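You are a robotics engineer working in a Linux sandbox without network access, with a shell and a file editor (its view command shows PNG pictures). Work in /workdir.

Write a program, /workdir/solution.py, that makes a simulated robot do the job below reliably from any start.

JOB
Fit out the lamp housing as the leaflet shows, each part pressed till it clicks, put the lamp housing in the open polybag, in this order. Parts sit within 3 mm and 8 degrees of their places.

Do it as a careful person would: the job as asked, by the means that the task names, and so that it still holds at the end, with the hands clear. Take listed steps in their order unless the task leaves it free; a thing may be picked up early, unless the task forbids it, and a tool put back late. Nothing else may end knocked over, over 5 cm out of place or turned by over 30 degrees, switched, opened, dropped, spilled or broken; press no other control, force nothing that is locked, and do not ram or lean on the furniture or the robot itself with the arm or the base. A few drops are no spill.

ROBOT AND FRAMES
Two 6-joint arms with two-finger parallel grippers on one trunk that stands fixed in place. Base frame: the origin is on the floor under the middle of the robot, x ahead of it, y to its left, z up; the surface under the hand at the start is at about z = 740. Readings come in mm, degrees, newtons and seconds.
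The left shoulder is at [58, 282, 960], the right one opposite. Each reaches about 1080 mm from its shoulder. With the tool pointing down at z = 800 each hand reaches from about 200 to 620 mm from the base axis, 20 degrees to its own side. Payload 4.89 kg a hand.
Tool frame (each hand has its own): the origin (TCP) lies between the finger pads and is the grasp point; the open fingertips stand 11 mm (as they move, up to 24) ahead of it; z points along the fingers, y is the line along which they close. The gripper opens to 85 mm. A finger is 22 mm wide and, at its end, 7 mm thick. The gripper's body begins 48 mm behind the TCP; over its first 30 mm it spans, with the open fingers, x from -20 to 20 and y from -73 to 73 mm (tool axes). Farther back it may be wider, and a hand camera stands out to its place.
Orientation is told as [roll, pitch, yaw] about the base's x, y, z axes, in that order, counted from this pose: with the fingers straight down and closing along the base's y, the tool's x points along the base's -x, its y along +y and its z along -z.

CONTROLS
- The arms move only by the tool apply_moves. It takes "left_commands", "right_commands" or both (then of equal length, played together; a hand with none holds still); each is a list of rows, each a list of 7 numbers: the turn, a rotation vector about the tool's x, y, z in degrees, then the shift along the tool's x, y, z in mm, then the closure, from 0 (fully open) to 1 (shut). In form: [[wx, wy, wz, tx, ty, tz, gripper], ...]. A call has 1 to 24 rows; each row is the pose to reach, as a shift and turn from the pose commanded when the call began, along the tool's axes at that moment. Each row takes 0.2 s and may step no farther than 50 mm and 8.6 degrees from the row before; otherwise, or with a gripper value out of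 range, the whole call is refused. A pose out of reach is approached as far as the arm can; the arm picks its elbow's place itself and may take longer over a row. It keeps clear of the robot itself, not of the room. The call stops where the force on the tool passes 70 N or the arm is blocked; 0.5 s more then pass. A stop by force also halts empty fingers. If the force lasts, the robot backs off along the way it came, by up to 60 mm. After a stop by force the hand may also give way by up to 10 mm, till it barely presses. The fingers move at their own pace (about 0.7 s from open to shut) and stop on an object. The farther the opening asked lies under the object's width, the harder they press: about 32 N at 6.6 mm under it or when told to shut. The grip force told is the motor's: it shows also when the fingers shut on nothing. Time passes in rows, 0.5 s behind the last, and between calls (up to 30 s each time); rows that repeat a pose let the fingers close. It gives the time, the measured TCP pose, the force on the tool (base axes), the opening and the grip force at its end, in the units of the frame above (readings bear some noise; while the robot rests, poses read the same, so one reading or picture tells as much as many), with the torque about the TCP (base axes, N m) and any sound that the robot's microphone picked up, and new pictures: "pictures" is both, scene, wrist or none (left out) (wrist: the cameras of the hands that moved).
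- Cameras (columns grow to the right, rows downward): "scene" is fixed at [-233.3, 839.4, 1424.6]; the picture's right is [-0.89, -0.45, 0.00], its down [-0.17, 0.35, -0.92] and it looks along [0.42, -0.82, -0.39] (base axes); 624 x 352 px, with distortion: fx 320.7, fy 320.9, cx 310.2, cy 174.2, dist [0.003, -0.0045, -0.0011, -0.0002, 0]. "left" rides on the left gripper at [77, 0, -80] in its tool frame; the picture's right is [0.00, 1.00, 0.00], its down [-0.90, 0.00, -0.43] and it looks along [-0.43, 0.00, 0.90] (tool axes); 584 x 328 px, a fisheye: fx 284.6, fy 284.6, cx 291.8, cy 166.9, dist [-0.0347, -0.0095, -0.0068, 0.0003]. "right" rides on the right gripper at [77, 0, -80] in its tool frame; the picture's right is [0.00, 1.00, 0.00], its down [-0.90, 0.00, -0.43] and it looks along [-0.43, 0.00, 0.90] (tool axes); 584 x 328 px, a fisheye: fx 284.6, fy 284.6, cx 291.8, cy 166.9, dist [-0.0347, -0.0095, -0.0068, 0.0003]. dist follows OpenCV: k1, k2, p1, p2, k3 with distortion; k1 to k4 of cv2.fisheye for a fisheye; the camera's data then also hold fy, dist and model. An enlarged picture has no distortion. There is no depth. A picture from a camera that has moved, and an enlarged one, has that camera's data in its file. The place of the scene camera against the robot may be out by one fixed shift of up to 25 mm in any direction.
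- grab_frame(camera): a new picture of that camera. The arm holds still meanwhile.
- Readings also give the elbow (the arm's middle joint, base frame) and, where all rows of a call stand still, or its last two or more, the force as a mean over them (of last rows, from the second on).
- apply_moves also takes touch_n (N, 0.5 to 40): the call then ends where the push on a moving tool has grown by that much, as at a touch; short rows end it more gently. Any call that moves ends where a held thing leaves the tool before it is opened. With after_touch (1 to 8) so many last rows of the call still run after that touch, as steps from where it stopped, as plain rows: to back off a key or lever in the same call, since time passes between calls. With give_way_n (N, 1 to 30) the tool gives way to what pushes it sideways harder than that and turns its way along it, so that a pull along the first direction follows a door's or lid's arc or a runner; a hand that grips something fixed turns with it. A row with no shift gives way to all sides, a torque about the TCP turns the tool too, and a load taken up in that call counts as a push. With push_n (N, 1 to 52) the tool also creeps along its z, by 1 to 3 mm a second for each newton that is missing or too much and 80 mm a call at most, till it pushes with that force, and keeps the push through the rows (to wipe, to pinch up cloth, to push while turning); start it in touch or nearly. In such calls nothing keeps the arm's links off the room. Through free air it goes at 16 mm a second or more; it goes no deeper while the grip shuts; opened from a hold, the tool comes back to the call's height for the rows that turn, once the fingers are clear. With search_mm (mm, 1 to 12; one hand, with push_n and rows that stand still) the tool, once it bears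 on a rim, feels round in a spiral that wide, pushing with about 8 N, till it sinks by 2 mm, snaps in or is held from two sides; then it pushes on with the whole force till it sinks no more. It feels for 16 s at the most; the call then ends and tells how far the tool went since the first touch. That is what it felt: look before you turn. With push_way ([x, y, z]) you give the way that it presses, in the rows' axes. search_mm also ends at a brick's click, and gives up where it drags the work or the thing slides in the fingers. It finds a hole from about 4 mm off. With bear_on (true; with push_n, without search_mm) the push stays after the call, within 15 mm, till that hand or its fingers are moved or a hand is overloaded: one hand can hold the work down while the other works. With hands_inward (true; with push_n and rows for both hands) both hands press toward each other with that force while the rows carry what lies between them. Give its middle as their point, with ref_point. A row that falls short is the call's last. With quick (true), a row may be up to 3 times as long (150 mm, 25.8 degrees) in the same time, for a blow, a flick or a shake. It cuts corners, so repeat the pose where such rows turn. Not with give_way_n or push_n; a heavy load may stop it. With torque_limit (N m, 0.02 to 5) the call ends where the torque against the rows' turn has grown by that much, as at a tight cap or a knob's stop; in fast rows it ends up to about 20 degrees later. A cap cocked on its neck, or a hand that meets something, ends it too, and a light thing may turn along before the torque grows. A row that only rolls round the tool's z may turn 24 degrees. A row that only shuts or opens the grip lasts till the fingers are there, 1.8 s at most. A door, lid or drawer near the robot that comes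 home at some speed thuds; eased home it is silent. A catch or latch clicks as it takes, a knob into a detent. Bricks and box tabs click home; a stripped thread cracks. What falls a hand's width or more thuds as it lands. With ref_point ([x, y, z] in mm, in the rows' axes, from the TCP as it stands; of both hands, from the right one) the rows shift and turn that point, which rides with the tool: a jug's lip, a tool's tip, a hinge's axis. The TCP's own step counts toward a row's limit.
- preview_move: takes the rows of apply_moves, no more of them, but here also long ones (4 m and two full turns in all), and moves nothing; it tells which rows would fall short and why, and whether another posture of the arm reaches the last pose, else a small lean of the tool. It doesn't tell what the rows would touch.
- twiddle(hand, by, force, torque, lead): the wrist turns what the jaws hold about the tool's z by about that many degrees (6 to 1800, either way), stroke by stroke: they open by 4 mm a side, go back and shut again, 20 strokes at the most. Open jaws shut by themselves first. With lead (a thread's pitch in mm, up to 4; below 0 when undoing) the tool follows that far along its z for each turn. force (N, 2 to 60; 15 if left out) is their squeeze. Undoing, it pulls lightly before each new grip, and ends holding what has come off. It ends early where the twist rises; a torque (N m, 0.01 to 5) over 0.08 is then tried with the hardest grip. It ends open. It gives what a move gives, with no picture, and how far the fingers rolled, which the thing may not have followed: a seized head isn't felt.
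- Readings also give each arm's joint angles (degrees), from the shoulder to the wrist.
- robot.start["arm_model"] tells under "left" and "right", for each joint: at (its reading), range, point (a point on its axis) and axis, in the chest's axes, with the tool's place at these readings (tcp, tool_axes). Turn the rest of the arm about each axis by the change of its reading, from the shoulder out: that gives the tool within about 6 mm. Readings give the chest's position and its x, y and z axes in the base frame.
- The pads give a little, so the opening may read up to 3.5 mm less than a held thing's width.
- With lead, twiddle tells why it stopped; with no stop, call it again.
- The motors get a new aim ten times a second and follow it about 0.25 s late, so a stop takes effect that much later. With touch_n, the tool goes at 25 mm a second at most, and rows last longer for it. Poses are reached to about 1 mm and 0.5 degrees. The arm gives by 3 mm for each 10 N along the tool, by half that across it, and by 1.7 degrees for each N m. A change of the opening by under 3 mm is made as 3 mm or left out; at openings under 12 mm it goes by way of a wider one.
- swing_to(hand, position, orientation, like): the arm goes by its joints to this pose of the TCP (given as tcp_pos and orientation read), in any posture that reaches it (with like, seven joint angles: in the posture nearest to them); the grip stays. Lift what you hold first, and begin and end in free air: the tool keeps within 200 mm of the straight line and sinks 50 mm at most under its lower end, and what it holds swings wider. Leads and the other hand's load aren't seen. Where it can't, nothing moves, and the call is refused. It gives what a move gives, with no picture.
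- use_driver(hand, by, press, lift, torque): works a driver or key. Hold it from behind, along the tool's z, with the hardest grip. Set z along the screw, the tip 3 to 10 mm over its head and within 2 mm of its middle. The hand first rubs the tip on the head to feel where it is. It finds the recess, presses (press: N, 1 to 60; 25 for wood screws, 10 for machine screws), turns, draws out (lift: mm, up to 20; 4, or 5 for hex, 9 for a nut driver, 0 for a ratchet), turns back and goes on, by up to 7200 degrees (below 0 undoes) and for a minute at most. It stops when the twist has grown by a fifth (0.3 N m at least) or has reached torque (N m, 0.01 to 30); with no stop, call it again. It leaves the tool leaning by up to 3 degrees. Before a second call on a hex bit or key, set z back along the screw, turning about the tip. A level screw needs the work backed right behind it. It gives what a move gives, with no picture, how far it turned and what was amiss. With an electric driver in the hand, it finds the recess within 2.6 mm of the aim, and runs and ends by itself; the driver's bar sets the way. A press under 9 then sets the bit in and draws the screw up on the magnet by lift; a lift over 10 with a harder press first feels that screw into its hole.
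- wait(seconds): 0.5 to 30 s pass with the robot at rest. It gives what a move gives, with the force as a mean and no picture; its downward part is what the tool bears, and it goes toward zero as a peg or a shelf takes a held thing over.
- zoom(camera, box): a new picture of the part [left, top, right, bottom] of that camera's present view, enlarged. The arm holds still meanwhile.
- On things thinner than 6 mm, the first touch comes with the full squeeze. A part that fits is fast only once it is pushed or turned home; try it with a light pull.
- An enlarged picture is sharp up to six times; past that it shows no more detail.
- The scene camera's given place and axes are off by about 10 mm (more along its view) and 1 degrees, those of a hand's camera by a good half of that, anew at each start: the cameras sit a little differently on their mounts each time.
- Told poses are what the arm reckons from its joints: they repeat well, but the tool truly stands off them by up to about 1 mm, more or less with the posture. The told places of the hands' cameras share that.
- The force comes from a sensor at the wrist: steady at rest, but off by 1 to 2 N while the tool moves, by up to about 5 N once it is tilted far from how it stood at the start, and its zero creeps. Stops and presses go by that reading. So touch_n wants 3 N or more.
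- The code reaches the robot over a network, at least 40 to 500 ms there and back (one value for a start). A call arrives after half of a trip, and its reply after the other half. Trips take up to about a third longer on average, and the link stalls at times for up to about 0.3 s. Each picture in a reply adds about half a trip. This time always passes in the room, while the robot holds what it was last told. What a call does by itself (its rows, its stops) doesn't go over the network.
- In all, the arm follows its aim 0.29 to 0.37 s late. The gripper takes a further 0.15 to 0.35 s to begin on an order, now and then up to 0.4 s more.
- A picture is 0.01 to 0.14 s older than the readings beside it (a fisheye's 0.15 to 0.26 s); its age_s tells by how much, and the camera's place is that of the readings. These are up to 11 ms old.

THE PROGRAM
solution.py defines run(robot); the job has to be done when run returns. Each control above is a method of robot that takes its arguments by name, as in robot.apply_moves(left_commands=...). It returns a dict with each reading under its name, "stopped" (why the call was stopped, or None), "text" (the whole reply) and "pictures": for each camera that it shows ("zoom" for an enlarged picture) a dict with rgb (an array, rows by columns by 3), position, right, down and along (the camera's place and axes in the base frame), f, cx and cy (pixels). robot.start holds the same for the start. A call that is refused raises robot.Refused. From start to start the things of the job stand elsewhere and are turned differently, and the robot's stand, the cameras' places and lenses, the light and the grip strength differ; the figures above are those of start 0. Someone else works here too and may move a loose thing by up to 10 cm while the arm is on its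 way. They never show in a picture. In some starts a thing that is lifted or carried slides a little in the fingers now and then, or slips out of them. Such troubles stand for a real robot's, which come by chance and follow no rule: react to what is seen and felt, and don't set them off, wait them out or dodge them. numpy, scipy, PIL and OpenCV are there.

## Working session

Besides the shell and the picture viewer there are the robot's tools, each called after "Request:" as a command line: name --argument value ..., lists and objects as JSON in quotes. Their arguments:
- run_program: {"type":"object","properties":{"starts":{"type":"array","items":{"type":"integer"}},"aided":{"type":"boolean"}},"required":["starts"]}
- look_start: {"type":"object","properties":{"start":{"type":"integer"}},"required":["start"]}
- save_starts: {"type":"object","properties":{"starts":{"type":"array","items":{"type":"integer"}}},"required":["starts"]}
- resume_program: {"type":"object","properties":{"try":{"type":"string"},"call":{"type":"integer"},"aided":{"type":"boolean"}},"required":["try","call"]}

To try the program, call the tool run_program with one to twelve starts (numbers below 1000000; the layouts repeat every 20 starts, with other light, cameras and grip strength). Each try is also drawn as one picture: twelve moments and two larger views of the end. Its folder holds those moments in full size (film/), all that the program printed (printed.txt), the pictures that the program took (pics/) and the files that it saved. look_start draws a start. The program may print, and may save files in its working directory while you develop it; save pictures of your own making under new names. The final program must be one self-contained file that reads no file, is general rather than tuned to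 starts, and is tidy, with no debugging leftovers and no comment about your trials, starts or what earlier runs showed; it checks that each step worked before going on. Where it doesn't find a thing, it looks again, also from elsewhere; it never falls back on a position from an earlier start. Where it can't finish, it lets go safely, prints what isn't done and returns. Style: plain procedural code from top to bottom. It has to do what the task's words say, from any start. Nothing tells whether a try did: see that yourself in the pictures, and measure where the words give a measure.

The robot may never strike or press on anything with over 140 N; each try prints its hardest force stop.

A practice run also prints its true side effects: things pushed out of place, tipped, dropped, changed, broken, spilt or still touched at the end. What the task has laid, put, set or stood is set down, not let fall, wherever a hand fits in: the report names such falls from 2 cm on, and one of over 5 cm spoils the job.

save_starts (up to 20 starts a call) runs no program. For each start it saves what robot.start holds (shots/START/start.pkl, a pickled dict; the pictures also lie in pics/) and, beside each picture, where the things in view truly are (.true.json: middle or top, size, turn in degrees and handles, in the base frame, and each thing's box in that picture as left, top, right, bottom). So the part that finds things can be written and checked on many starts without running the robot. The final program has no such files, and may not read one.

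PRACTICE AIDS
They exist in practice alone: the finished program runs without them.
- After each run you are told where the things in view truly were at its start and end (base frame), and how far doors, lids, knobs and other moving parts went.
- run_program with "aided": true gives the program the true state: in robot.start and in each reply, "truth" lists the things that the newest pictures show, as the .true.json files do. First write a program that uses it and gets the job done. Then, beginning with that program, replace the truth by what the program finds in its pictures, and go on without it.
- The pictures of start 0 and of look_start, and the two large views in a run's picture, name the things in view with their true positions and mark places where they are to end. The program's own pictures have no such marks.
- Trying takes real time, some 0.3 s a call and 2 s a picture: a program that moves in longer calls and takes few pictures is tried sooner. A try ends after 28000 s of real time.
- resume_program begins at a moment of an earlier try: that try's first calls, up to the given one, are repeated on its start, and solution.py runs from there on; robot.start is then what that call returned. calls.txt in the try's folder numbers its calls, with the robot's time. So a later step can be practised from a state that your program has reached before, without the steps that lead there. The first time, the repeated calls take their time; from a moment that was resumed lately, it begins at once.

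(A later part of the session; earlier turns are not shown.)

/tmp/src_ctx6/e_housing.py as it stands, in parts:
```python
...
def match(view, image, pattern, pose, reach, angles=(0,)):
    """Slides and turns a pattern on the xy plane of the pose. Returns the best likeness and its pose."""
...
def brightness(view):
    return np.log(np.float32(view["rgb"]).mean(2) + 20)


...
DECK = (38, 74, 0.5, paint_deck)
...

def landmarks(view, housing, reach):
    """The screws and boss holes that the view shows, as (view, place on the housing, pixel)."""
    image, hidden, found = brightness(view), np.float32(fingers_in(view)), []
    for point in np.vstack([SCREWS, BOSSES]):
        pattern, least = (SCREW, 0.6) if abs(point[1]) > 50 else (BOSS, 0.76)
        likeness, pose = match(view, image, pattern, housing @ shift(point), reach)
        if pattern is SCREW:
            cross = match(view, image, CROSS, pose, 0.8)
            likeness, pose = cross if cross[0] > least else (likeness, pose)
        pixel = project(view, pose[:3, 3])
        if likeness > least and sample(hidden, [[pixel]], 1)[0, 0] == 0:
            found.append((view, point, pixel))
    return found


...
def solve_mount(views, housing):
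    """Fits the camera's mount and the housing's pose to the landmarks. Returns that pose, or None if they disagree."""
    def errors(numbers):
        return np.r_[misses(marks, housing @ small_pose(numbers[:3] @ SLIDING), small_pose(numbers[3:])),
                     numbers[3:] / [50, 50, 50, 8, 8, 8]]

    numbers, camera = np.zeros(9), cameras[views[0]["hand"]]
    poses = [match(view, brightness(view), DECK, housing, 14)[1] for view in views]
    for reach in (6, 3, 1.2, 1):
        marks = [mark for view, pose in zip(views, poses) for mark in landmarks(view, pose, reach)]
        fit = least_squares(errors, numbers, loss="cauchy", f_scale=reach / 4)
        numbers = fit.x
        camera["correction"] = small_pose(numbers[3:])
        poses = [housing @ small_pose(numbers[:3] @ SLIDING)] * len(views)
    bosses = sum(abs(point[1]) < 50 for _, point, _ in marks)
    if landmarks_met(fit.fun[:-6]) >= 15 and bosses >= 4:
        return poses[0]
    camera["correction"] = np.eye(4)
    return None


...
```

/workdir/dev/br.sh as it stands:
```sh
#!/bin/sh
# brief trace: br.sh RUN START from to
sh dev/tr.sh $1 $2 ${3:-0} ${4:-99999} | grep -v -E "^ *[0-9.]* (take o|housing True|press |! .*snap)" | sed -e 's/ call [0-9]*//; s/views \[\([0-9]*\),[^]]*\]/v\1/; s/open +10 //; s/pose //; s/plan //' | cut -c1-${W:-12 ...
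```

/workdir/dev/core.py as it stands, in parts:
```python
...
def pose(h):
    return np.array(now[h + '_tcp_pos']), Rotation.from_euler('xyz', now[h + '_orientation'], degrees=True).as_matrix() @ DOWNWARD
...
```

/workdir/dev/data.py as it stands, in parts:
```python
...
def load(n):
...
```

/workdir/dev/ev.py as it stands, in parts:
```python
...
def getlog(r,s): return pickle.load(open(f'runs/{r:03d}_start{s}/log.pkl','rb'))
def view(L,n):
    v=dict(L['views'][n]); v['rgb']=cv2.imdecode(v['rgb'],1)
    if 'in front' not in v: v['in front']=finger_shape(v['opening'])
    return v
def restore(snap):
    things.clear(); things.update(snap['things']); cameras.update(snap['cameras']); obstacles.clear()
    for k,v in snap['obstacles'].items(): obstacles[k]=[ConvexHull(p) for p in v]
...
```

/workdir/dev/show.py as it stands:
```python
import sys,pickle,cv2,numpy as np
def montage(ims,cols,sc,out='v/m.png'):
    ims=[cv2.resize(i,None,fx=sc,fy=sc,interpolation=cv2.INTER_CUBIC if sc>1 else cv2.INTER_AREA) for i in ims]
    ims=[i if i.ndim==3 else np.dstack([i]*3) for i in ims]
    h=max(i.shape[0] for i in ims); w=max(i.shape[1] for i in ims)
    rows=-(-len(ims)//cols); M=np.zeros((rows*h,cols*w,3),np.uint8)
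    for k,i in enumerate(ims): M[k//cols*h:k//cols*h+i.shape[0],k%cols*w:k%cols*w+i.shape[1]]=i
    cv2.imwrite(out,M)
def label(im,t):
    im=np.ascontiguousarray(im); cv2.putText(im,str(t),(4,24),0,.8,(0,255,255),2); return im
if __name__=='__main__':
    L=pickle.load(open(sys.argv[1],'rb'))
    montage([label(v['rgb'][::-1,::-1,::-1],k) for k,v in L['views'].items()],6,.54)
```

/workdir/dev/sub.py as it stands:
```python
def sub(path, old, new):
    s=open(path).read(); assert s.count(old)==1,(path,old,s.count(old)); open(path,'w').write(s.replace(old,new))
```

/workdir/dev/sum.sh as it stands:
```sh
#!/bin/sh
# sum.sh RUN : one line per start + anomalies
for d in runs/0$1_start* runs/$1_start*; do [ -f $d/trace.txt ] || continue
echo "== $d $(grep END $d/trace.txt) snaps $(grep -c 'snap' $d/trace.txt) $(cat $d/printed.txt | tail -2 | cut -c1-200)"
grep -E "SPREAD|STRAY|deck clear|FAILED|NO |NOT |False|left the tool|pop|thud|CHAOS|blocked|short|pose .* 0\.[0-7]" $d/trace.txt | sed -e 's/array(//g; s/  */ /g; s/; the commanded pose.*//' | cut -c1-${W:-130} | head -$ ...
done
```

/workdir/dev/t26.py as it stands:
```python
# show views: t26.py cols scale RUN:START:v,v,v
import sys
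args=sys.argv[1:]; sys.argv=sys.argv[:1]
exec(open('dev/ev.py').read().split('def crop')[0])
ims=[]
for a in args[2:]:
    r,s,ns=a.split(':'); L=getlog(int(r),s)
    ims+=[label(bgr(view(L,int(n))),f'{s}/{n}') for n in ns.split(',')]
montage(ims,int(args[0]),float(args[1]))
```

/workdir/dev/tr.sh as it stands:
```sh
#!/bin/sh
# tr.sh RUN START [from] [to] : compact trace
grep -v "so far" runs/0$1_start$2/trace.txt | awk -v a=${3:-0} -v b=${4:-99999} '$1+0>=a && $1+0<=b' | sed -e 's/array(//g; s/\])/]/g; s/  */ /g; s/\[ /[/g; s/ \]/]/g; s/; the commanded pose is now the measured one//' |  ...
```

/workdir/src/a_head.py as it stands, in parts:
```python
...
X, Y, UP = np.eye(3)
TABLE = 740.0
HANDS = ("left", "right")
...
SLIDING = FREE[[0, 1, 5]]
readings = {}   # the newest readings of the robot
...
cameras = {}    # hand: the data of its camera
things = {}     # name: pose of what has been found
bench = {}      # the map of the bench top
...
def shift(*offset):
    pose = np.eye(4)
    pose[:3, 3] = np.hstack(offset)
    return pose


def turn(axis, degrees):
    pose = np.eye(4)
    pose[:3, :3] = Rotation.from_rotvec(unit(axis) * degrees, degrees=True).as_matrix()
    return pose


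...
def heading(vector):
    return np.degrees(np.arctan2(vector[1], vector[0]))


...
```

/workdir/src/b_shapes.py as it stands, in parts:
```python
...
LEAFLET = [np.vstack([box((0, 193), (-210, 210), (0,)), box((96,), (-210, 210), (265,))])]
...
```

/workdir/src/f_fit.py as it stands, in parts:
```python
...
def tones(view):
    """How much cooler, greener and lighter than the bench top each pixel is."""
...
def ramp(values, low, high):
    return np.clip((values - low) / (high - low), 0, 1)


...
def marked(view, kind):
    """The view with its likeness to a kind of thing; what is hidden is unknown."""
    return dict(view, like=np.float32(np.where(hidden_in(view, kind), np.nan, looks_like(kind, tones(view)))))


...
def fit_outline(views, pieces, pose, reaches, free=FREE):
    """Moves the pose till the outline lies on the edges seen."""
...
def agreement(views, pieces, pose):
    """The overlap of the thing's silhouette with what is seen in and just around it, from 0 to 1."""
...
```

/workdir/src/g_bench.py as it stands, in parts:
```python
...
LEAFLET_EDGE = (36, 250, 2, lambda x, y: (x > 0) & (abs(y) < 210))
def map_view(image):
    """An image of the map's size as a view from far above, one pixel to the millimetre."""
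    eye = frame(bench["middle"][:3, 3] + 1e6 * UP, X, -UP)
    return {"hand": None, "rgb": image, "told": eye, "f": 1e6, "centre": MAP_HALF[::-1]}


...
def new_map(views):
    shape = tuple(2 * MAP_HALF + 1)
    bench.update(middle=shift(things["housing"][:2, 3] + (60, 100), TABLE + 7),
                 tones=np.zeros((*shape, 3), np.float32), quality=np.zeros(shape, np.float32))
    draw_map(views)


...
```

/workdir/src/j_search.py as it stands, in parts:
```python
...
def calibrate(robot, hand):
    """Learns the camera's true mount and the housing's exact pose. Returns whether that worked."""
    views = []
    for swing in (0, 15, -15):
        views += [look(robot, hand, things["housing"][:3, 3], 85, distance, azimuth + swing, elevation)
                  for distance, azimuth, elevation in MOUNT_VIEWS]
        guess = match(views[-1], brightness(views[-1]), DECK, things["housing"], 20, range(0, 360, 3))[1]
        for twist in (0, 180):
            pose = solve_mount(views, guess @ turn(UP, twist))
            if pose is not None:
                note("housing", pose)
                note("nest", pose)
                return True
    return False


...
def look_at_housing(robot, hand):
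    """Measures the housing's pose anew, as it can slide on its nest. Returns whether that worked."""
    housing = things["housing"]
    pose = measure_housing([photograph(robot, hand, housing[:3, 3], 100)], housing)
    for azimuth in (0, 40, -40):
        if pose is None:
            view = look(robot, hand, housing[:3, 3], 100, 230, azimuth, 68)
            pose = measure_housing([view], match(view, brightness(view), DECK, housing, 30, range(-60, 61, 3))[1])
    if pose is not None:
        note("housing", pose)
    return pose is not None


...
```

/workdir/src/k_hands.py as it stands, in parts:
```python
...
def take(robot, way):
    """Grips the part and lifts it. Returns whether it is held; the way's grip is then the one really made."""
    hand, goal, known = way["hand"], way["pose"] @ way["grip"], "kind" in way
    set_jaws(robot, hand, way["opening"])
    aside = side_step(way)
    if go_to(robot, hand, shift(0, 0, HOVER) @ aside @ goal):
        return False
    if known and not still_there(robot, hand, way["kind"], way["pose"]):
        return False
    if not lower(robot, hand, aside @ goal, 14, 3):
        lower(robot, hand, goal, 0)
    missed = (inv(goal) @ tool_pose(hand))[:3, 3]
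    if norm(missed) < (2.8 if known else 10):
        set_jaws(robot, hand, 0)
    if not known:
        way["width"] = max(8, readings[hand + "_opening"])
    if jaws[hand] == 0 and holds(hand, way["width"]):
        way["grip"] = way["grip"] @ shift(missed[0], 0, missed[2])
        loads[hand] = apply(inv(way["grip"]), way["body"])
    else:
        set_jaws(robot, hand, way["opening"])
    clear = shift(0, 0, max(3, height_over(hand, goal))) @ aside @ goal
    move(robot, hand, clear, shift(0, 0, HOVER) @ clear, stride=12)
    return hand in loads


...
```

Request:
run_program --starts '[100,101,102,103,104,105,106,107,108,109,110,111]'

```text
start 100: the program ran to its end; ended at 870 s after 435 calls; force stops 0; side effects: none; picture: runs/041_start100/film.png
truly, at the start (base frame, mm): spring clip middle [637.0, 334.0, 747.0], turned -128.0 degrees; spring clip middle [560.0, 12.0, 747.0], turned -160.0 degrees; cable grommet middle [842.0, 174.0, 749.0], turned -3.0 degrees; terminal block middle [537.0, 101.0, 748.0], turned 16.0 degrees; terminal cover middle [748.0, 328.0, 751.0], turned 179.0 degrees; lamp driver middle [784.0, 206.0, 751.0], turned -82.0 degrees; lamp housing middle [712.0, 0.0, 802.0], turned -90.0 degrees; open polybag middle [712.0, -290.0, 779.0]
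truly, at the end (base frame, mm): spring clip middle [709.0, -363.0, 765.0], turned -89.0 degrees; spring clip middle [709.0, -209.0, 765.0], turned 90.0 degrees; cable grommet middle [709.0, -286.0, 783.0], turned -68.0 degrees; terminal block middle [675.0, -286.0, 789.0], turned 89.0 degrees; terminal cover middle [675.0, -286.0, 792.0], turned 90.0 degrees; lamp driver middle [742.0, -286.0, 792.0], turned -90.0 degrees; lamp housing middle [709.0, -286.0, 772.0], turned -90.0 degrees; open polybag middle [712.0, -290.0, 778.0]

start 101: the program ran to its end; ended at 903 s after 473 calls; force stops 0; side effects: none; picture: runs/041_start101/film.png
truly, at the start (base frame, mm): spring clip middle [902.0, 322.0, 747.0], turned 16.0 degrees; spring clip middle [632.0, 4.0, 747.0], turned -157.0 degrees; cable grommet middle [867.0, -59.0, 749.0], turned 52.0 degrees; terminal block middle [833.0, 240.0, 748.0], turned 48.0 degrees; terminal cover middle [871.0, 53.0, 751.0], turned -121.0 degrees; lamp driver middle [939.0, 137.0, 751.0], turned 124.0 degrees; lamp housing middle [762.0, -100.0, 802.0], turned -90.0 degrees; open polybag middle [762.0, -390.0, 779.0]
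truly, at the end (base frame, mm): spring clip middle [760.0, -464.0, 765.0], turned -91.0 degrees; spring clip middle [760.0, -310.0, 765.0], turned 91.0 degrees; cable grommet middle [761.0, -387.0, 783.0], turned 53.0 degrees; terminal block middle [727.0, -387.0, 789.0], turned 90.0 degrees; terminal cover middle [727.0, -387.0, 792.0], turned -90.0 degrees; lamp driver middle [794.0, -387.0, 792.0], turned -90.0 degrees; lamp housing middle [761.0, -387.0, 772.0], turned -90.0 degrees; open polybag middle [762.0, -390.0, 778.0]

start 102: the program ran to its end; ended at 1137 s after 571 calls; force stops 0; side effects: none; picture: runs/041_start102/film.png
truly, at the start (base frame, mm): spring clip middle [614.0, 205.0, 747.0], turned -99.0 degrees; spring clip middle [461.0, 227.0, 747.0], turned -113.0 degrees; cable grommet middle [682.0, 386.0, 749.0], turned 147.0 degrees; terminal block middle [479.0, 98.0, 748.0], turned 4.0 degrees; terminal cover middle [573.0, 473.0, 751.0], turned 172.0 degrees; lamp driver middle [689.0, 229.0, 751.0], turned -91.0 degrees; lamp housing middle [612.0, 50.0, 802.0], turned -90.0 degrees; open polybag middle [612.0, -240.0, 779.0]
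truly, at the end (base frame, mm): spring clip middle [610.0, -314.0, 765.0], turned -89.0 degrees; spring clip middle [610.0, -160.0, 765.0], turned 90.0 degrees; cable grommet middle [610.0, -237.0, 783.0], turned -143.0 degrees; terminal block middle [576.0, -237.0, 789.0], turned 90.0 degrees; terminal cover middle [576.0, -237.0, 792.0], turned 90.0 degrees; lamp driver middle [643.0, -237.0, 792.0], turned -90.0 degrees; lamp housing middle [610.0, -237.0, 772.0], turned -90.0 degrees; open polybag middle [612.0, -240.0, 778.0]

start 103: the program ran to its end; ended at 966 s after 468 calls; force stops 0; side effects: none; picture: runs/041_start103/film.png
truly, at the start (base frame, mm): spring clip middle [596.0, 356.0, 755.0], turned -171.0 degrees; spring clip middle [746.0, 267.0, 747.0], turned 132.0 degrees; cable grommet middle [574.0, 410.0, 749.0], turned -34.0 degrees; terminal block middle [545.0, 188.0, 748.0], turned 9.0 degrees; terminal cover middle [750.0, 200.0, 751.0], turned 38.0 degrees; lamp driver middle [681.0, 441.0, 751.0], turned 153.0 degrees; lamp housing middle [712.0, 50.0, 802.0], turned -90.0 degrees; open polybag middle [712.0, -240.0, 779.0]
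truly, at the end (base frame, mm): spring clip middle [715.0, -313.0, 765.0], turned -91.0 degrees; spring clip middle [715.0, -159.0, 765.0], turned 90.0 degrees; cable grommet middle [715.0, -236.0, 783.0], turned -10.0 degrees; terminal block middle [681.0, -236.0, 789.0], turned -90.0 degrees; terminal cover middle [681.0, -236.0, 792.0], turned 90.0 degrees; lamp driver middle [748.0, -236.0, 792.0], turned -90.0 degrees; lamp housing middle [715.0, -236.0, 772.0], turned -90.0 degrees; open polybag middle [712.0, -240.0, 778.0]

start 104: the program ran to its end; ended at 114 s after 52 calls; force stops 0; side effects: none; picture: runs/041_start104/film.png
truly, at the start (base frame, mm): spring clip middle [619.0, 307.0, 755.0], turned 153.0 degrees; spring clip middle [699.0, 328.0, 747.0], turned 15.0 degrees; cable grommet middle [893.0, 392.0, 749.0], turned -12.0 degrees; terminal block middle [590.0, 125.0, 748.0], turned -136.0 degrees; terminal cover middle [725.0, 411.0, 751.0], turned -28.0 degrees; lamp driver middle [714.0, 225.0, 751.0], turned 151.0 degrees; lamp housing middle [712.0, 50.0, 802.0], turned -90.0 degrees; open polybag middle [712.0, -240.0, 779.0]
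truly, at the end (base frame, mm): spring clip middle [619.0, 307.0, 755.0], turned 153.0 degrees; spring clip middle [699.0, 328.0, 747.0], turned 15.0 degrees; cable grommet middle [893.0, 392.0, 749.0], turned -12.0 degrees; terminal block middle [590.0, 125.0, 748.0], turned -136.0 degrees; terminal cover middle [725.0, 411.0, 751.0], turned -28.0 degrees; lamp driver middle [714.0, 225.0, 751.0], turned 151.0 degrees; lamp housing middle [712.0, 50.0, 802.0], turned -90.0 degrees; open polybag middle [712.0, -240.0, 779.0]
Not done: fitting the clip, fitting the clip, fitting the grommet, fitting the block, fitting the cover, fitting the driver, bagging the housing

start 105: the program ran to its end; ended at 1580 s after 732 calls; force stops 0; side effects: none; picture: runs/041_start105/film.png
truly, at the start (base frame, mm): spring clip middle [387.0, 367.0, 747.0], turned 2.0 degrees; spring clip middle [793.0, 390.0, 747.0], turned 36.0 degrees; cable grommet middle [658.0, 229.0, 749.0], turned 75.0 degrees; terminal block middle [659.0, 425.0, 748.0], turned 8.0 degrees; terminal cover middle [601.0, 290.0, 751.0], turned -168.0 degrees; lamp driver middle [408.0, 113.0, 751.0], turned -30.0 degrees; lamp housing middle [562.0, 100.0, 802.0], turned -90.0 degrees; open polybag middle [562.0, -190.0, 779.0]; leaflet middle [813.0, 69.0, 873.0], turned -96.0 degrees
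truly, at the end (base frame, mm): spring clip middle [562.0, 178.0, 794.0], turned 91.0 degrees; spring clip middle [812.0, 345.0, 747.0], turned 82.0 degrees; cable grommet middle [671.0, 229.0, 749.0], turned -174.0 degrees; terminal block middle [594.0, 280.0, 748.0], turned 0.0 degrees; terminal cover middle [668.0, -394.0, 751.0], turned 0.0 degrees; lamp driver middle [747.0, -194.0, 751.0], turned -90.0 degrees; lamp housing middle [562.0, 101.0, 802.0], turned -90.0 degrees; open polybag middle [562.0, -190.0, 779.0]
Not done: fitting the clip, fitting the grommet, fitting the block, fitting the cover, fitting the driver, bagging the housing

start 106: the program ran to its end; ended at 712 s after 341 calls; force stops 0; side effects: none; picture: runs/041_start106/film.png
truly, at the start (base frame, mm): spring clip middle [876.0, 76.0, 747.0], turned -75.0 degrees; spring clip middle [766.0, 134.0, 747.0], turned -88.0 degrees; cable grommet middle [531.0, 83.0, 749.0], turned -95.0 degrees; terminal block middle [757.0, 91.0, 748.0], turned 8.0 degrees; terminal cover middle [707.0, 327.0, 751.0], turned 157.0 degrees; lamp driver middle [557.0, 6.0, 751.0], turned -55.0 degrees; lamp housing middle [712.0, -50.0, 802.0], turned -90.0 degrees; open polybag middle [712.0, -340.0, 779.0]
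truly, at the end (base frame, mm): spring clip middle [710.0, -414.0, 765.0], turned -90.0 degrees; spring clip middle [710.0, -260.0, 765.0], turned 90.0 degrees; cable grommet middle [710.0, -337.0, 783.0], turned -120.0 degrees; terminal block middle [676.0, -337.0, 789.0], turned 90.0 degrees; terminal cover middle [676.0, -337.0, 792.0], turned 90.0 degrees; lamp driver middle [743.0, -337.0, 792.0], turned -90.0 degrees; lamp housing middle [710.0, -337.0, 772.0], turned -90.0 degrees; open polybag middle [712.0, -340.0, 778.0]

start 107: the program ran to its end; ended at 907 s after 412 calls; force stops 0; side effects: none; picture: runs/041_start107/film.png
truly, at the start (base frame, mm): spring clip middle [677.0, 437.0, 747.0], turned -104.0 degrees; spring clip middle [781.0, 193.0, 747.0], turned 69.0 degrees; cable grommet middle [769.0, 236.0, 749.0], turned 3.0 degrees; terminal block middle [584.0, 34.0, 748.0], turned -179.0 degrees; terminal cover middle [747.0, 372.0, 751.0], turned 93.0 degrees; lamp driver middle [837.0, 92.0, 751.0], turned 91.0 degrees; lamp housing middle [712.0, 50.0, 802.0], turned -90.0 degrees; open polybag middle [712.0, -240.0, 779.0]
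truly, at the end (base frame, mm): spring clip middle [716.0, -314.0, 765.0], turned -94.0 degrees; spring clip middle [717.0, -160.0, 765.0], turned 90.0 degrees; cable grommet middle [717.0, -237.0, 783.0], turned 147.0 degrees; terminal block middle [683.0, -237.0, 789.0], turned -90.0 degrees; terminal cover middle [683.0, -237.0, 792.0], turned 90.0 degrees; lamp driver middle [750.0, -237.0, 792.0], turned -90.0 degrees; lamp housing middle [717.0, -237.0, 772.0], turned -90.0 degrees; open polybag middle [712.0, -240.0, 778.0]

start 108: the program ran to its end; ended at 930 s after 451 calls; force stops 0; side effects: none; picture: runs/041_start108/film.png
truly, at the start (base frame, mm): spring clip middle [498.0, 319.0, 747.0], turned 147.0 degrees; spring clip middle [669.0, 187.0, 747.0], turned 70.0 degrees; cable grommet middle [582.0, 258.0, 749.0], turned 36.0 degrees; terminal block middle [713.0, 238.0, 748.0], turned -12.0 degrees; terminal cover middle [831.0, 290.0, 751.0], turned 52.0 degrees; lamp driver middle [487.0, 36.0, 751.0], turned 77.0 degrees; lamp housing middle [612.0, -50.0, 802.0], turned -90.0 degrees; open polybag middle [612.0, -340.0, 779.0]
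truly, at the end (base frame, mm): spring clip middle [609.0, -413.0, 765.0], turned -92.0 degrees; spring clip middle [610.0, -259.0, 765.0], turned 88.0 degrees; cable grommet middle [610.0, -336.0, 783.0], turned 154.0 degrees; terminal block middle [576.0, -336.0, 789.0], turned -90.0 degrees; terminal cover middle [576.0, -336.0, 792.0], turned 90.0 degrees; lamp driver middle [643.0, -336.0, 792.0], turned -90.0 degrees; lamp housing middle [610.0, -336.0, 772.0], turned -90.0 degrees; open polybag middle [612.0, -340.0, 778.0]

start 109: the program ran to its end; ended at 732 s after 337 calls; force stops 0; side effects: none; picture: runs/041_start109/film.png
truly, at the start (base frame, mm): spring clip middle [719.0, 360.0, 747.0], turned -45.0 degrees; spring clip middle [613.0, 388.0, 747.0], turned -87.0 degrees; cable grommet middle [842.0, 224.0, 749.0], turned -176.0 degrees; terminal block middle [803.0, 171.0, 748.0], turned -21.0 degrees; terminal cover middle [536.0, 271.0, 751.0], turned -57.0 degrees; lamp driver middle [651.0, 186.0, 751.0], turned 39.0 degrees; lamp housing middle [712.0, 50.0, 802.0], turned -90.0 degrees; open polybag middle [712.0, -240.0, 779.0]
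truly, at the end (base frame, mm): spring clip middle [714.0, -161.0, 765.0], turned 90.0 degrees; spring clip middle [714.0, -315.0, 765.0], turned -90.0 degrees; cable grommet middle [714.0, -238.0, 783.0], turned -26.0 degrees; terminal block middle [680.0, -238.0, 789.0], turned -90.0 degrees; terminal cover middle [680.0, -238.0, 792.0], turned -90.0 degrees; lamp driver middle [747.0, -238.0, 792.0], turned -90.0 degrees; lamp housing middle [714.0, -238.0, 772.0], turned -90.0 degrees; open polybag middle [712.0, -240.0, 778.0]

start 110: the program ran to its end; ended at 673 s after 341 calls; force stops 0; side effects: none; picture: runs/041_start110/film.png
truly, at the start (base frame, mm): spring clip middle [857.0, 65.0, 747.0], turned -165.0 degrees; spring clip middle [572.0, 307.0, 748.0], turned 36.0 degrees; cable grommet middle [773.0, 322.0, 749.0], turned 28.0 degrees; terminal block middle [656.0, 363.0, 748.0], turned -87.0 degrees; terminal cover middle [766.0, 184.0, 751.0], turned -106.0 degrees; lamp driver middle [557.0, 103.0, 751.0], turned 78.0 degrees; lamp housing middle [712.0, 0.0, 802.0], turned -90.0 degrees; open polybag middle [712.0, -290.0, 779.0]
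truly, at the end (base frame, mm): spring clip middle [711.0, -364.0, 765.0], turned -90.0 degrees; spring clip middle [711.0, -210.0, 765.0], turned 90.0 degrees; cable grommet middle [711.0, -287.0, 783.0], turned 66.0 degrees; terminal block middle [677.0, -287.0, 789.0], turned -90.0 degrees; terminal cover middle [677.0, -287.0, 792.0], turned -90.0 degrees; lamp driver middle [744.0, -287.0, 792.0], turned -90.0 degrees; lamp housing middle [711.0, -287.0, 772.0], turned -90.0 degrees; open polybag middle [712.0, -290.0, 778.0]

start 111: the program ran to its end; ended at 670 s after 349 calls; force stops 0; side effects: none; picture: runs/041_start111/film.png
truly, at the start (base frame, mm): spring clip middle [711.0, 401.0, 747.0], turned 14.0 degrees; spring clip middle [563.0, 389.0, 743.0], turned -83.0 degrees; cable grommet middle [747.0, 320.0, 749.0], turned 126.0 degrees; terminal block middle [544.0, 448.0, 748.0], turned 152.0 degrees; terminal cover middle [724.0, 259.0, 751.0], turned -166.0 degrees; lamp driver middle [763.0, 523.0, 751.0], turned -27.0 degrees; lamp housing middle [712.0, 100.0, 802.0], turned -90.0 degrees; open polybag middle [712.0, -190.0, 779.0]
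truly, at the end (base frame, mm): spring clip middle [718.0, -263.0, 765.0], turned -90.0 degrees; spring clip middle [718.0, -109.0, 765.0], turned 90.0 degrees; cable grommet middle [718.0, -186.0, 783.0], turned 137.0 degrees; terminal block middle [684.0, -186.0, 789.0], turned -90.0 degrees; terminal cover middle [684.0, -186.0, 792.0], turned -90.0 degrees; lamp driver middle [751.0, -186.0, 792.0], turned -90.0 degrees; lamp housing middle [718.0, -186.0, 772.0], turned -90.0 degrees; open polybag middle [712.0, -190.0, 778.0]
```

```bash
cd /workdir; cat runs/041_start104/trace.txt | cut -c1-200; echo; W=125 sh dev/br.sh 41 105 | grep -v -E "NO VIEWPOINT|deck clear" | head -36; N=6 sh dev/sum.sh 41 | grep -v -E "deck clear" | grep -v "^== .*snaps 6 *$" | awk '/start10[45]/{s=1;next} /^==/{s=0} !s'
```

```text
  27.2 bag 0.82 [ 716. -235.] 0 view 1
 102.6 survey False {'housing': ([702.0, 44.0], 0), 'nest': ([702.0, 44.0], 0), 'leaflet': ([936.0, 163.0], 0), 'bag': ([716.0, -235.0], 0), 'rack': ([616.0, 288.0], 0)} [('clip', [989.0, 632.0]), ('g
 114.2 END cpu 25 calls 52

 27.8 bag 0.83 [558.1 -188.7] 0 view 1
 86.2 bag 0.79 [559.6 -193.5] 1 view 1
 86.2 survey True {'housing': ([562.0, 100.0], 0), 'nest': ([562.0, 100.0], 0), 'leaflet': ([721.0, 107.0], -6), 'bag': ([560
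 115.2 clip left 0.92 ([388.2, 367.6, 746.9], [0., 100., -0.], 50) v19
 115.2 left cost 4.0 close x tilt 0 roll 50 to [547. 355.] next left
 [0.2 -0.1 1.1] 
 171.3 clip left 0.91 ([545.8, 353.8, 744.1], [0., 0., 100.], -158) v24
 171.3 left cost 0.0 close y tilt 24 SEAT 0
 [0.2 -0.1 0.6] 5N
 239.9 clip left 0.93 ([794.6, 390.7, 746.9], [0., 100., -0.], 84) v30
 239.9 left cost 4.3 close x tilt 10 roll 54 to [672. 355.] next left
 260.9 TAKE FAILED o 48.9 grip N 0.1 missed [0. 0. 0.]
 285.4 clip left 0.93 ([791.9, 316.9, 746.9], [0., 100., 0.], 84) v38
 285.4 left cost 16.1 close z tilt 25 roll 0 to [672. 355.] next left
 310.0 TAKE FAILED o 17.9 grip N 0.0 missed [0. 0. 0.]
 332.8 clip left 0.93 ([791.1, 316.2, 746.9], [0., 100., 0.], 75) v46
 332.8 left cost 15.8 close z tilt 25 roll 0 to [672. 330.] next left
 355.5 TAKE FAILED o 17.9 grip N 0.1 missed [0. 0. 0.]
 378.1 clip left 0.94 ([790.3, 316.3, 746.9], [-0., 100., -0.], 66) v54
 378.1 left cost 19.5 close z tilt 45 roll 0 to [672. 330.] next left
 402.5 TAKE FAILED o 17.9 grip N 0.0 missed [-0. -0. -0.]
 425.8 clip left 0.94 ([790.1, 316.1, 746.9], [-0., 100., -0.], 56) v62
 425.8 left cost 18.3 close z tilt 45 roll 0 to [672. 330.] next left
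 449.9 TAKE FAILED o 17.9 grip N 0.0 missed [-0. -0. -0.]
 473.9 clip left 0.95 ([790.2, 315.3, 746.9], [-0., 100., -0.], 49) v70
 473.9 NO PLAN
 496.5 clip left 0.94 ([790.3, 315. , 746.9], [-0., 100., -0.], 49) v77
 496.5 NO PLAN
 513.3 SPREAD [797. 324.] view 84 left width 8 cost -0.22 at [803. 337.] to [672. 330.]
 534.6 TAKE FAILED o 17.9 grip N 0.0 missed [0. 0. 0.]
 563.3 clip left 0.47 ([661.5, 231.3, 743.3], [-19., 0., -98.], -4) v90
 594.1 SPREAD [814. -132.] view 100 right width 29 cost 0.22 at [882. -154.] to [572. 380.]
 623.7 TAKE FAILED o 38.7 grip N 0.0 missed [0. 0. 0.]
 694.2 clip left 0.49 ([657.2, 233.2, 759.5], [-100., -0., -0.], 150) v116
 711.6 SPREAD [854. 327.] view 123 left width 18 cost 0.19 at [805. 351.] to [672. 330.]
 734.0 TAKE FAILED o 28.1 grip N 0.0 missed [0. 0. 0.]
 136.9 ! left [670. 167.5 854.4] F [-0.3, -3.5, -0.2] o 26.4 ['heard: thud', 'stopped in row 11 (left hand): the held thing left t
 382.6 NOT THERE view 44
 382.6 TAKE FAILED o 27.6 grip N 0.1 missed [0. 0. 0.] call 181
 403.5 NO PLAN
 245.7 ! left [892.2 295.2 806.2] F [0.6, 0.9, 0.1] o 0.0 ['stopped in row 7 (left hand): the held thing left the tool
 299.8 NO VIEWPOINT ('right', [834.1, -97.6, 747. ]), 220, 0, 56, True)
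 312.1 SPREAD [931. 336.] view 50 left width 16 cost -1.13 at [932. 338.] to [747. 106.]
 136.5 ! left [455.3 222.9 806.3] F [1.3, -0.5, -0.6] o 28.9 ['stopped in row 6 (left hand): the held thing left the tool
 357.3 PRESS FAILED [ 0. 0.6 -4.1] F [0.6, 2.8, 11.6]
 359.4 SEAT FAILED
 362.3 ! left [619.9 270.8 817.4] F [0.8, -0.7, -1.4] o 0.0 ['stopped in row 10 (left hand): the held thing left the tool
 249.8 pose clip left 0.74 ([594.6, 356.8, 754.9]), [ 0., 100., 0.]), -123) views [34, 35, 36] call 114
 457.1 ! left [643.9 270.8 869. ] F [0.5, 0.3, 0.2] o 0.0 ['heard: thud', 'stopped in row 10 (left hand): the held thing left the 
 457.1 SEAT FAILED
```

```bash
cd /workdir; python3 dev/t26.py 5 0.54 41:104:8,9,10,11,12 41:105:33,34,38,39,40
```

```text
(no output)
```

View /workdir/v/m.png

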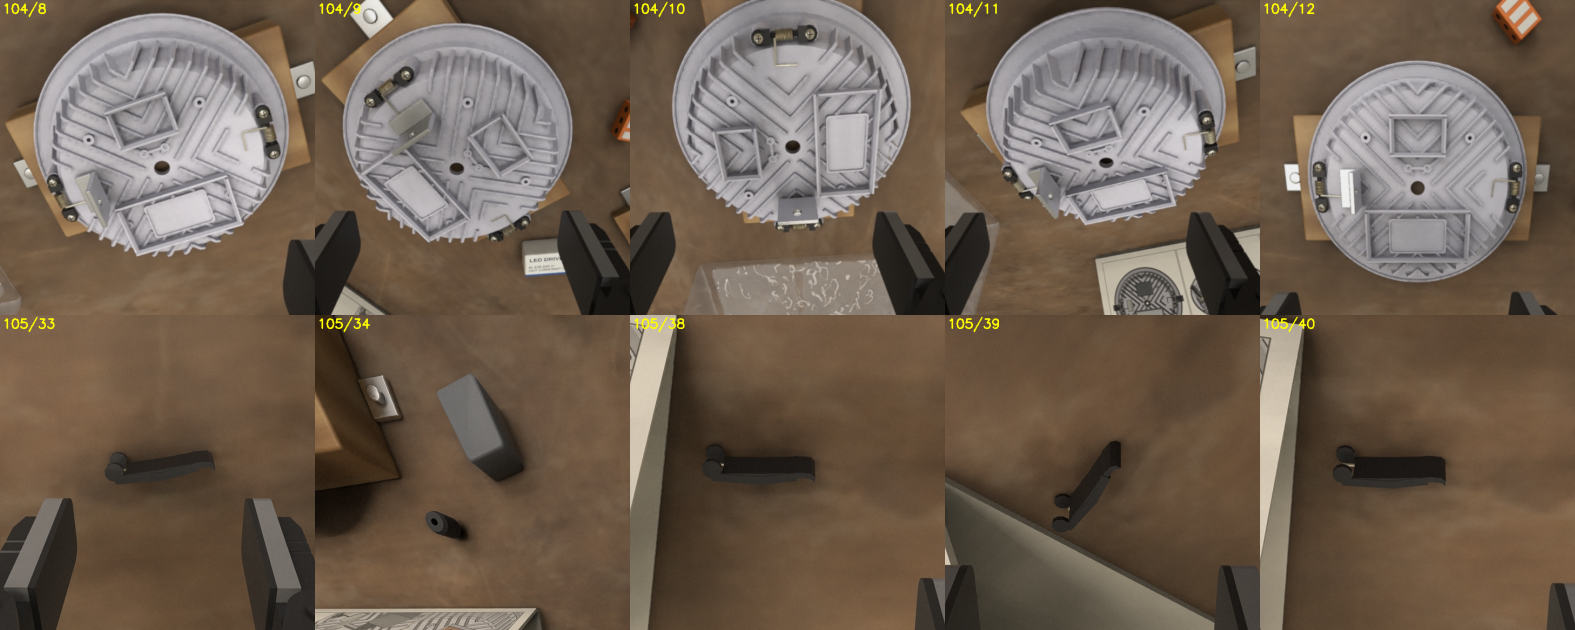

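```bash
cd /workdir; python3 -c "
import pickle
L=pickle.load(open('runs/041_start104/log.pkl','rb')); print([(v['n'],v['hand'][0]) for v in L['views']])"; sh dev/tr.sh 41 105 239 312 | cut -c1-200
```

```text
[(0, 'r'), (1, 'r'), (2, 'r'), (3, 'r'), (4, 'l'), (5, 'l'), (6, 'l'), (7, 'l'), (8, 'l'), (9, 'l'), (10, 'l'), (11, 'l'), (12, 'l'), (13, 'l'), (14, 'l'), (15, 'l'), (16, 'l'), (17, 'l'), (18, 'l'), (19, 'l'), (20, 'l'), (21, 'l'), (22, 'l')]
 239.9 pose clip left 0.93 ([794.6, 390.7, 746.9], [0., 100., -0.], 84) views [30, 31, 32] call 108
 239.9 plan left cost 4.3 close x tilt 10 open +10 roll 54 to [672. 355.] next left
 260.9 TAKE FAILED o 48.9 grip N 0.1 missed [0. 0. 0.] call 117
 266.9 housing True [-0.1 0.1] 0.2 views [34, 35]
 269.9 deck clear view 36
 285.4 pose clip left 0.93 ([791.9, 316.9, 746.9], [0., 100., 0.], 84) views [38, 39, 40] call 130
 285.4 plan left cost 16.1 close z tilt 25 open +10 roll 0 to [672. 355.] next left
 310.0 TAKE FAILED o 17.9 grip N 0.0 missed [0. 0. 0.] call 139
```

```bash
cd /workdir; cat > dev/t36.py <<'EOF'
import sys
args=sys.argv[1:]; sys.argv=sys.argv[:1]
exec(open('dev/ev.py').read().split('def crop')[0])
L=getlog(41,104); restore(L['snap']); cameras['left']['correction']=np.eye(4)
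for n in (5,10,15):
  views=[view(L,i) for i in range(8,8+n)]
  l,guess=match(views[-1], brightness(views[-1]), DECK, things["housing"], 20, range(0, 360, 3)); print('guess',l,guess[:3,3],heading(guess[:3,0]))
  for tw in (0,180):
    housing=guess@turn(UP,tw)
    ms=[match(v, brightness(v), DECK, housing, 14) for v in views]
    if n==5: print([(round(m[0],2),(inv(housing)@m[1])[:2,3].round(1)) for m in ms])
    print(n,tw,solve_mount(views,housing) is not None)
EOF
python3 dev/t36.py; cat > dev/t37.py <<'EOF'
# leaflet estimate vs truth
import glob,json,re,numpy as np
T={}
for f in glob.glob('shots/*/pics/*.true.json'):
    for t in json.load(open(f))['things']:
        if t['name']=='leaflet': T[int(f.split('/')[1])%20]=t
def front(t):
    a=np.radians(t['yaw']+90); return np.array(t['centre'][:2])-96.5*np.array([np.cos(a),np.sin(a)]),t['yaw']+90
if __name__=='__main__':
  print(sorted(T),T[5])
  for f in sorted(glob.glob('runs/0[34][451]_start*/trace.txt')):
    s=int(re.findall(r'start(\d+)',f)[0]); m=re.search(r"'leaflet': \(\[([-\d.]+), ([-\d.]+)\], ([-\d]+)",open(f).read())
    if m and s%20 in T: p,a=front(T[s%20]); print(s,(np.array(m.groups()[:2],float)-p).round().tolist(),int(m.group(3))-a,end=' | ')
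EOF
python3 dev/t37.py
```

```text
guess 0.38650888204574585 [688.88  49.27 809.8 ] -30.00000000000003
[(0.34, array([-14.,  -5.])), (0.31, array([-14., -14.])), (0.21, array([-14.,  14.])), (0.29, array([14. ,  3.5])), (0.39, array([ 0., -0.]))]
5 0 False
[(0.34, array([14.,  5.])), (0.31, array([14., 14.])), (0.21, array([ 14., -14.])), (0.29, array([-14. ,  -3.5])), (0.39, array([0., 0.]))]
5 180 False
guess 0.3870163857936859 [690.24  49.63 809.8 ] -30.00000000000003
10 0 False
10 180 False
guess 0.3839415907859802 [687.51  48.9  809.8 ] -30.00000000000003
15 0 False
15 180 False
[5, 12] {'name': 'leaflet', 'centre': [813.0, 69.0, 873.0], 'size': [420.0, 193.0, 265.0], 'yaw': -96.0, 'tilt': 0, 'foot_top_z': [740.0, 1005.0], 'box': [-7, 146, 211, 364]}
65 [2.0, 1.0] 0.0 | 72 [2.0, -1.0] 0.0 | 105 [4.0, 28.0] 0.0 | 
```

```bash
cd /workdir; cat > dev/t38.py <<'EOF'
import sys,re
args=sys.argv[1:]; sys.argv=sys.argv[:1]
exec(open('dev/ev.py').read().split('def crop')[0])
from multiprocessing import Pool
def A(v): return brightness(v)
def B(v):
    cool,_,light=tones(v).transpose(2,0,1); return 1-ramp(light,0.3,-0.1)*ramp(cool,0.08,0.2)
def C(v):
    b=brightness(v); return -cv2.morphologyEx(b,cv2.MORPH_BLACKHAT,np.ones((41,41),np.uint8))
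def D(v):
    b=brightness(v); return -np.maximum(cv2.morphologyEx(b,cv2.MORPH_BLACKHAT,np.ones((41,41),np.uint8)),.35)
def one(d):
    r,s=map(int,re.findall(r'\d+',d)); L=getlog(r,s); es=[e for e in L['events'] if e[0]=='pose']
    restore(es[0][-1] if es else L['snap']); H=things['housing'] if es else shift(712,50,809.8)
    for h in HANDS: cameras[h]['correction']=np.eye(4)
    out=[]
    for n in (12,17,8,11):
        v=view(L,n); row=[]
        for f in (A,B,C,D):
            im=f(v); g=H@shift(-8,-5,0)
            good=match(v,im,DECK,g,20,range(-3,4,3))[0]; bad=match(v,im,DECK,g,20,range(12,170,6))[0]; row.append(good-bad)
        out.append(row)
    return out
ds=[d for r in args for d in sorted(glob.glob(f'runs/{int(r):03d}_start*'))]
with Pool(2) as p: R=np.array(p.map(one,ds))
print('min',R.min(0),'mean',R.mean(0),sep='\n')
EOF
time python3 dev/t38.py 41 35
```

```text
min
[[-0.05  0.04  0.1   0.09]
 [-0.04 -0.02  0.11  0.08]
 [-0.02 -0.03  0.04  0.07]
 [-0.04 -0.09 -0.14 -0.07]]
mean
[[0.14 0.21 0.19 0.22]
 [0.18 0.21 0.21 0.22]
 [0.1  0.15 0.14 0.17]
 [0.04 0.09 0.09 0.13]]
real	1m14.764s
user	2m22.792s
sys	0m2.145s
```

```bash
cd /workdir; python3 - <<'EOF'
s=open('dev/t38.py').read()
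a=s.index('def A(v)'); b=s.index('def one')
s=s[:a]+'''def hat(t,k=41):
    def f(v):
        b=brightness(v); return -np.maximum(cv2.morphologyEx(b,cv2.MORPH_BLACKHAT,np.ones((k,k),np.uint8)),t)
    return f
def paint2(x,y):
    seats=(abs(abs(x)-12.5)<5.5)&(abs(abs(y)-66.8)<4)&(np.hypot(abs(x)-13.5,abs(y)-66.8)>2.2)
    coil=(abs(x)<7)&(abs(abs(y)-66.8)<3)
    return 1.0-(seats|(np.hypot(x,y)<5)|(np.hypot(x+33,abs(y)-34)<1.5))-.5*coil
D2=(38,74,.5,paint2)
V=[(hat(.35),DECK),(hat(.5),DECK),(hat(.35),D2),(hat(.5),D2),(hat(.5,61),D2)]
'''+s[b:]
s=s.replace("for f in (A,B,C,D):","for f,DK in V:").replace("im,DECK,","im,DK,")
open('dev/t38.py','w').write(s)
EOF
time python3 dev/t38.py 41 35
```

```text
min
[[ 0.09  0.06  0.01 -0.03 -0.01]
 [ 0.08  0.08  0.03 -0.02  0.  ]
 [ 0.07  0.07  0.08  0.03  0.04]
 [-0.07 -0.06 -0.07 -0.06 -0.06]]
mean
[[0.22 0.21 0.26 0.24 0.25]
 [0.22 0.21 0.26 0.24 0.25]
 [0.17 0.17 0.22 0.21 0.22]
 [0.13 0.13 0.15 0.15 0.15]]
real	1m27.476s
user	2m49.544s
sys	0m1.853s
```

```bash
cd /workdir; cat > /tmp/e8.py <<'EOF'
import sys,re; sys.path.insert(0,'dev')
from sub import sub
sub('src/e_housing.py','''def landmarks(view, housing, reach):''','''def match_deck(view, housing, reach, angles=(0,)):
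    """Finds the housing roughly, by the small dark things on its deck. Returns the likeness and the pose."""
    darker = cv2.morphologyEx(brightness(view), cv2.MORPH_BLACKHAT, np.ones((41, 41), np.uint8))
    return match(view, -np.maximum(darker, 0.35), DECK, housing, reach, angles)


def landmarks(view, housing, reach):''')
sub('src/e_housing.py','match(view, brightness(view), DECK, housing, 14)[1]','match_deck(view, housing, 14)[1]')
sub('src/j_search.py','''        guess = match(views[-1], brightness(views[-1]), DECK, things["housing"], 20, range(0, 360, 3))[1]
        for twist in (0, 180):
''','''        guesses = [match_deck(views[-1], things["housing"], 25, range(middle - 15, middle + 15, 3))
                   for middle in range(0, 180, 30)]
        for (_, guess), twist in product(sorted(guesses, key=lambda entry: -entry[0])[:4], (0, 180)):
''')
sub('src/j_search.py','''    for azimuth in (0, 40, -40):
''','''    for azimuth, twist in ((0, 9), (40, 21), (-40, 60), (20, 60)):
''')
sub('src/j_search.py','''match(view, brightness(view), DECK, housing, 30, range(-60, 61, 3))[1])''','''match_deck(view, housing, 30, range(-twist, twist + 1, 3))[1])''')
sub('src/k_hands.py','''    if not known:
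        way["width"] = max(8, readings[hand + "_opening"])
''','''    if "seat" not in way:
        way["width"] = readings[hand + "_opening"]
''')
EOF
python3 /tmp/e8.py; cat > dev/t39.py <<'EOF'
# leaflet fit variants over logs
import sys,re
args=sys.argv[1:]; sys.argv=sys.argv[:1]
exec(open('dev/ev.py').read().split('def crop')[0])
from multiprocessing import Pool
def one(d):
    r,s=map(int,re.findall(r'\d+',d)); L=getlog(r,s); es=[e for e in L['events'] if e[0]=='pose']
    if not es: return None
    restore(es[0][-1]); old=things.pop('leaflet'); views=[view(L,i) for i in range(1,8)]; new_map(views)
    cool, _, light = bench["tones"].transpose(2, 0, 1)
    paper = np.float32(ramp(cool, 0.1, 0.25) * ramp(light, 0.1, 0.4))
    guess = shift(things["housing"][:2, 3] + (200, 60), TABLE)
    l,P = match(map_view(paper), paper, LEAFLET_EDGE, guess, 160, range(-30, 31, 3))
    mv=[marked(v,'leaflet') for v in views]; out=[P,old]
    for reaches in [(40,30,20,12,8,5,3)]: out.append(fit_outline(mv,LEAFLET,P,reaches,SLIDING))
    return s%20,s,round(l,2),[(*Q[:2,3].round().astype(int).tolist(),round(heading(Q[:3,0]))) for Q in out],[round(float(agreement(mv,LEAFLET,Q)),2) for Q in out[1:]]
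ds=[d for r in args for d in sorted(glob.glob(f'runs/{int(r):03d}_start*'))]
with Pool(2) as p: print(*sorted(filter(None,p.map(one,ds))),sep='\n')
EOF
time python3 dev/t39.py 41 34 35 36
```

```text
(0, 60, 0.92, [(909, 26, 9), (914, 27, 8), (914, 27, 8)], [0.98, 0.98])
(0, 100, 0.92, [(909, 28, 9), (914, 27, 8), (914, 27, 8)], [0.97, 0.97])
(1, 61, 0.92, [(998, -6, -3), (1003, -3, -4), (1003, -3, -4)], [0.98, 0.98])
(1, 61, 0.93, [(998, -6, -3), (1002, -3, -4), (1002, -3, -4)], [0.97, 0.97])
(1, 81, 0.93, [(998, -3, -6), (1003, -2, -4), (1003, -2, -4)], [0.98, 0.98])
(1, 101, 0.93, [(1000, -5, -3), (1006, -2, -4), (1006, -2, -4)], [0.98, 0.98])
(2, 2, 0.92, [(791, 236, -15), (795, 233, -15), (795, 233, -15)], [0.96, 0.96])
(2, 62, 0.93, [(791, 236, -15), (795, 233, -15), (795, 233, -15)], [0.96, 0.96])
(2, 102, 0.94, [(789, 237, -15), (794, 234, -15), (794, 234, -15)], [0.96, 0.96])
(3, 63, 0.92, [(879, 86, 9), (884, 87, 9), (884, 87, 9)], [0.98, 0.98])
(3, 103, 0.92, [(880, 85, 9), (884, 86, 9), (884, 86, 9)], [0.97, 0.97])
(4, 64, 0.94, [(934, 164, 0), (938, 164, 1), (938, 164, 1)], [0.97, 0.97])
(5, 5, 0.87, [(716, 93, -6), (720, 94, -6), (719, 78, -6)], [0.92, 0.96])
(5, 65, 0.9, [(716, 96, -6), (719, 80, -6), (719, 80, -6)], [0.96, 0.96])
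(5, 105, 0.86, [(715, 98, -6), (721, 107, -6), (718, 77, -6)], [0.89, 0.96])
(6, 66, 0.94, [(951, -56, -6), (956, -58, -5), (956, -58, -5)], [0.97, 0.97])
(6, 66, 0.94, [(952, -54, -6), (956, -58, -5), (956, -58, -5)], [0.97, 0.97])
(6, 106, 0.94, [(952, -53, -6), (957, -55, -5), (957, -55, -5)], [0.97, 0.97])
(7, 67, 0.94, [(910, 170, 6), (914, 172, 6), (914, 172, 6)], [0.96, 0.96])
(7, 107, 0.95, [(909, 172, 6), (915, 173, 6), (915, 173, 6)], [0.97, 0.97])
(8, 68, 0.94, [(822, -6, 3), (828, -6, 3), (828, -6, 3)], [0.97, 0.97])
(8, 108, 0.93, [(825, -8, 3), (830, -7, 3), (830, -7, 3)], [0.97, 0.97])
(9, 69, 0.95, [(966, 120, -3), (973, 121, -2), (973, 121, -2)], [0.98, 0.98])
(9, 109, 0.94, [(968, 119, -3), (971, 120, -3), (971, 120, -3)], [0.96, 0.96])
(10, 70, 0.94, [(928, 80, 0), (932, 83, -1), (932, 83, -1)], [0.97, 0.97])
(10, 110, 0.94, [(929, 80, 0), (932, 82, -1), (932, 82, -1)], [0.96, 0.96])
(11, 71, 0.92, [(847, 192, -3), (853, 189, -1), (853, 189, -1)], [0.96, 0.96])
(11, 111, 0.92, [(846, 196, -3), (852, 197, -2), (852, 197, -2)], [0.97, 0.97])
(12, 12, 0.94, [(751, 154, 6), (756, 156, 6), (756, 156, 6)], [0.96, 0.96])
(12, 72, 0.94, [(754, 153, 6), (758, 154, 6), (758, 154, 6)], [0.97, 0.97])
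(13, 73, 0.92, [(831, 51, -9), (835, 50, -10), (835, 49, -11)], [0.96, 0.96])
(14, 74, 0.96, [(915, -101, -3), (920, -102, -3), (920, -102, -3)], [0.98, 0.98])
(15, 75, 0.93, [(969, 102, 0), (974, 101, 1), (974, 101, 1)], [0.97, 0.97])
(16, 16, 0.9, [(834, 61, -12), (839, 61, -12), (839, 61, -12)], [0.97, 0.97])
(16, 76, 0.9, [(835, 61, -12), (840, 60, -12), (840, 60, -12)], [0.97, 0.97])
(17, 57, 0.95, [(871, -140, -3), (876, -141, -2), (876, -141, -2)], [0.97, 0.97])
(17, 77, 0.94, [(873, -141, -3), (877, -141, -2), (877, -141, -2)], [0.97, 0.97])
(18, 78, 0.93, [(845, -57, 12), (850, -55, 11), (850, -55, 11)], [0.97, 0.97])
(19, 79, 0.91, [(860, 37, 15), (864, 42, 14), (864, 42, 14)], [0.97, 0.97])
real	0m37.540s
user	1m5.068s
sys	0m5.269s
```

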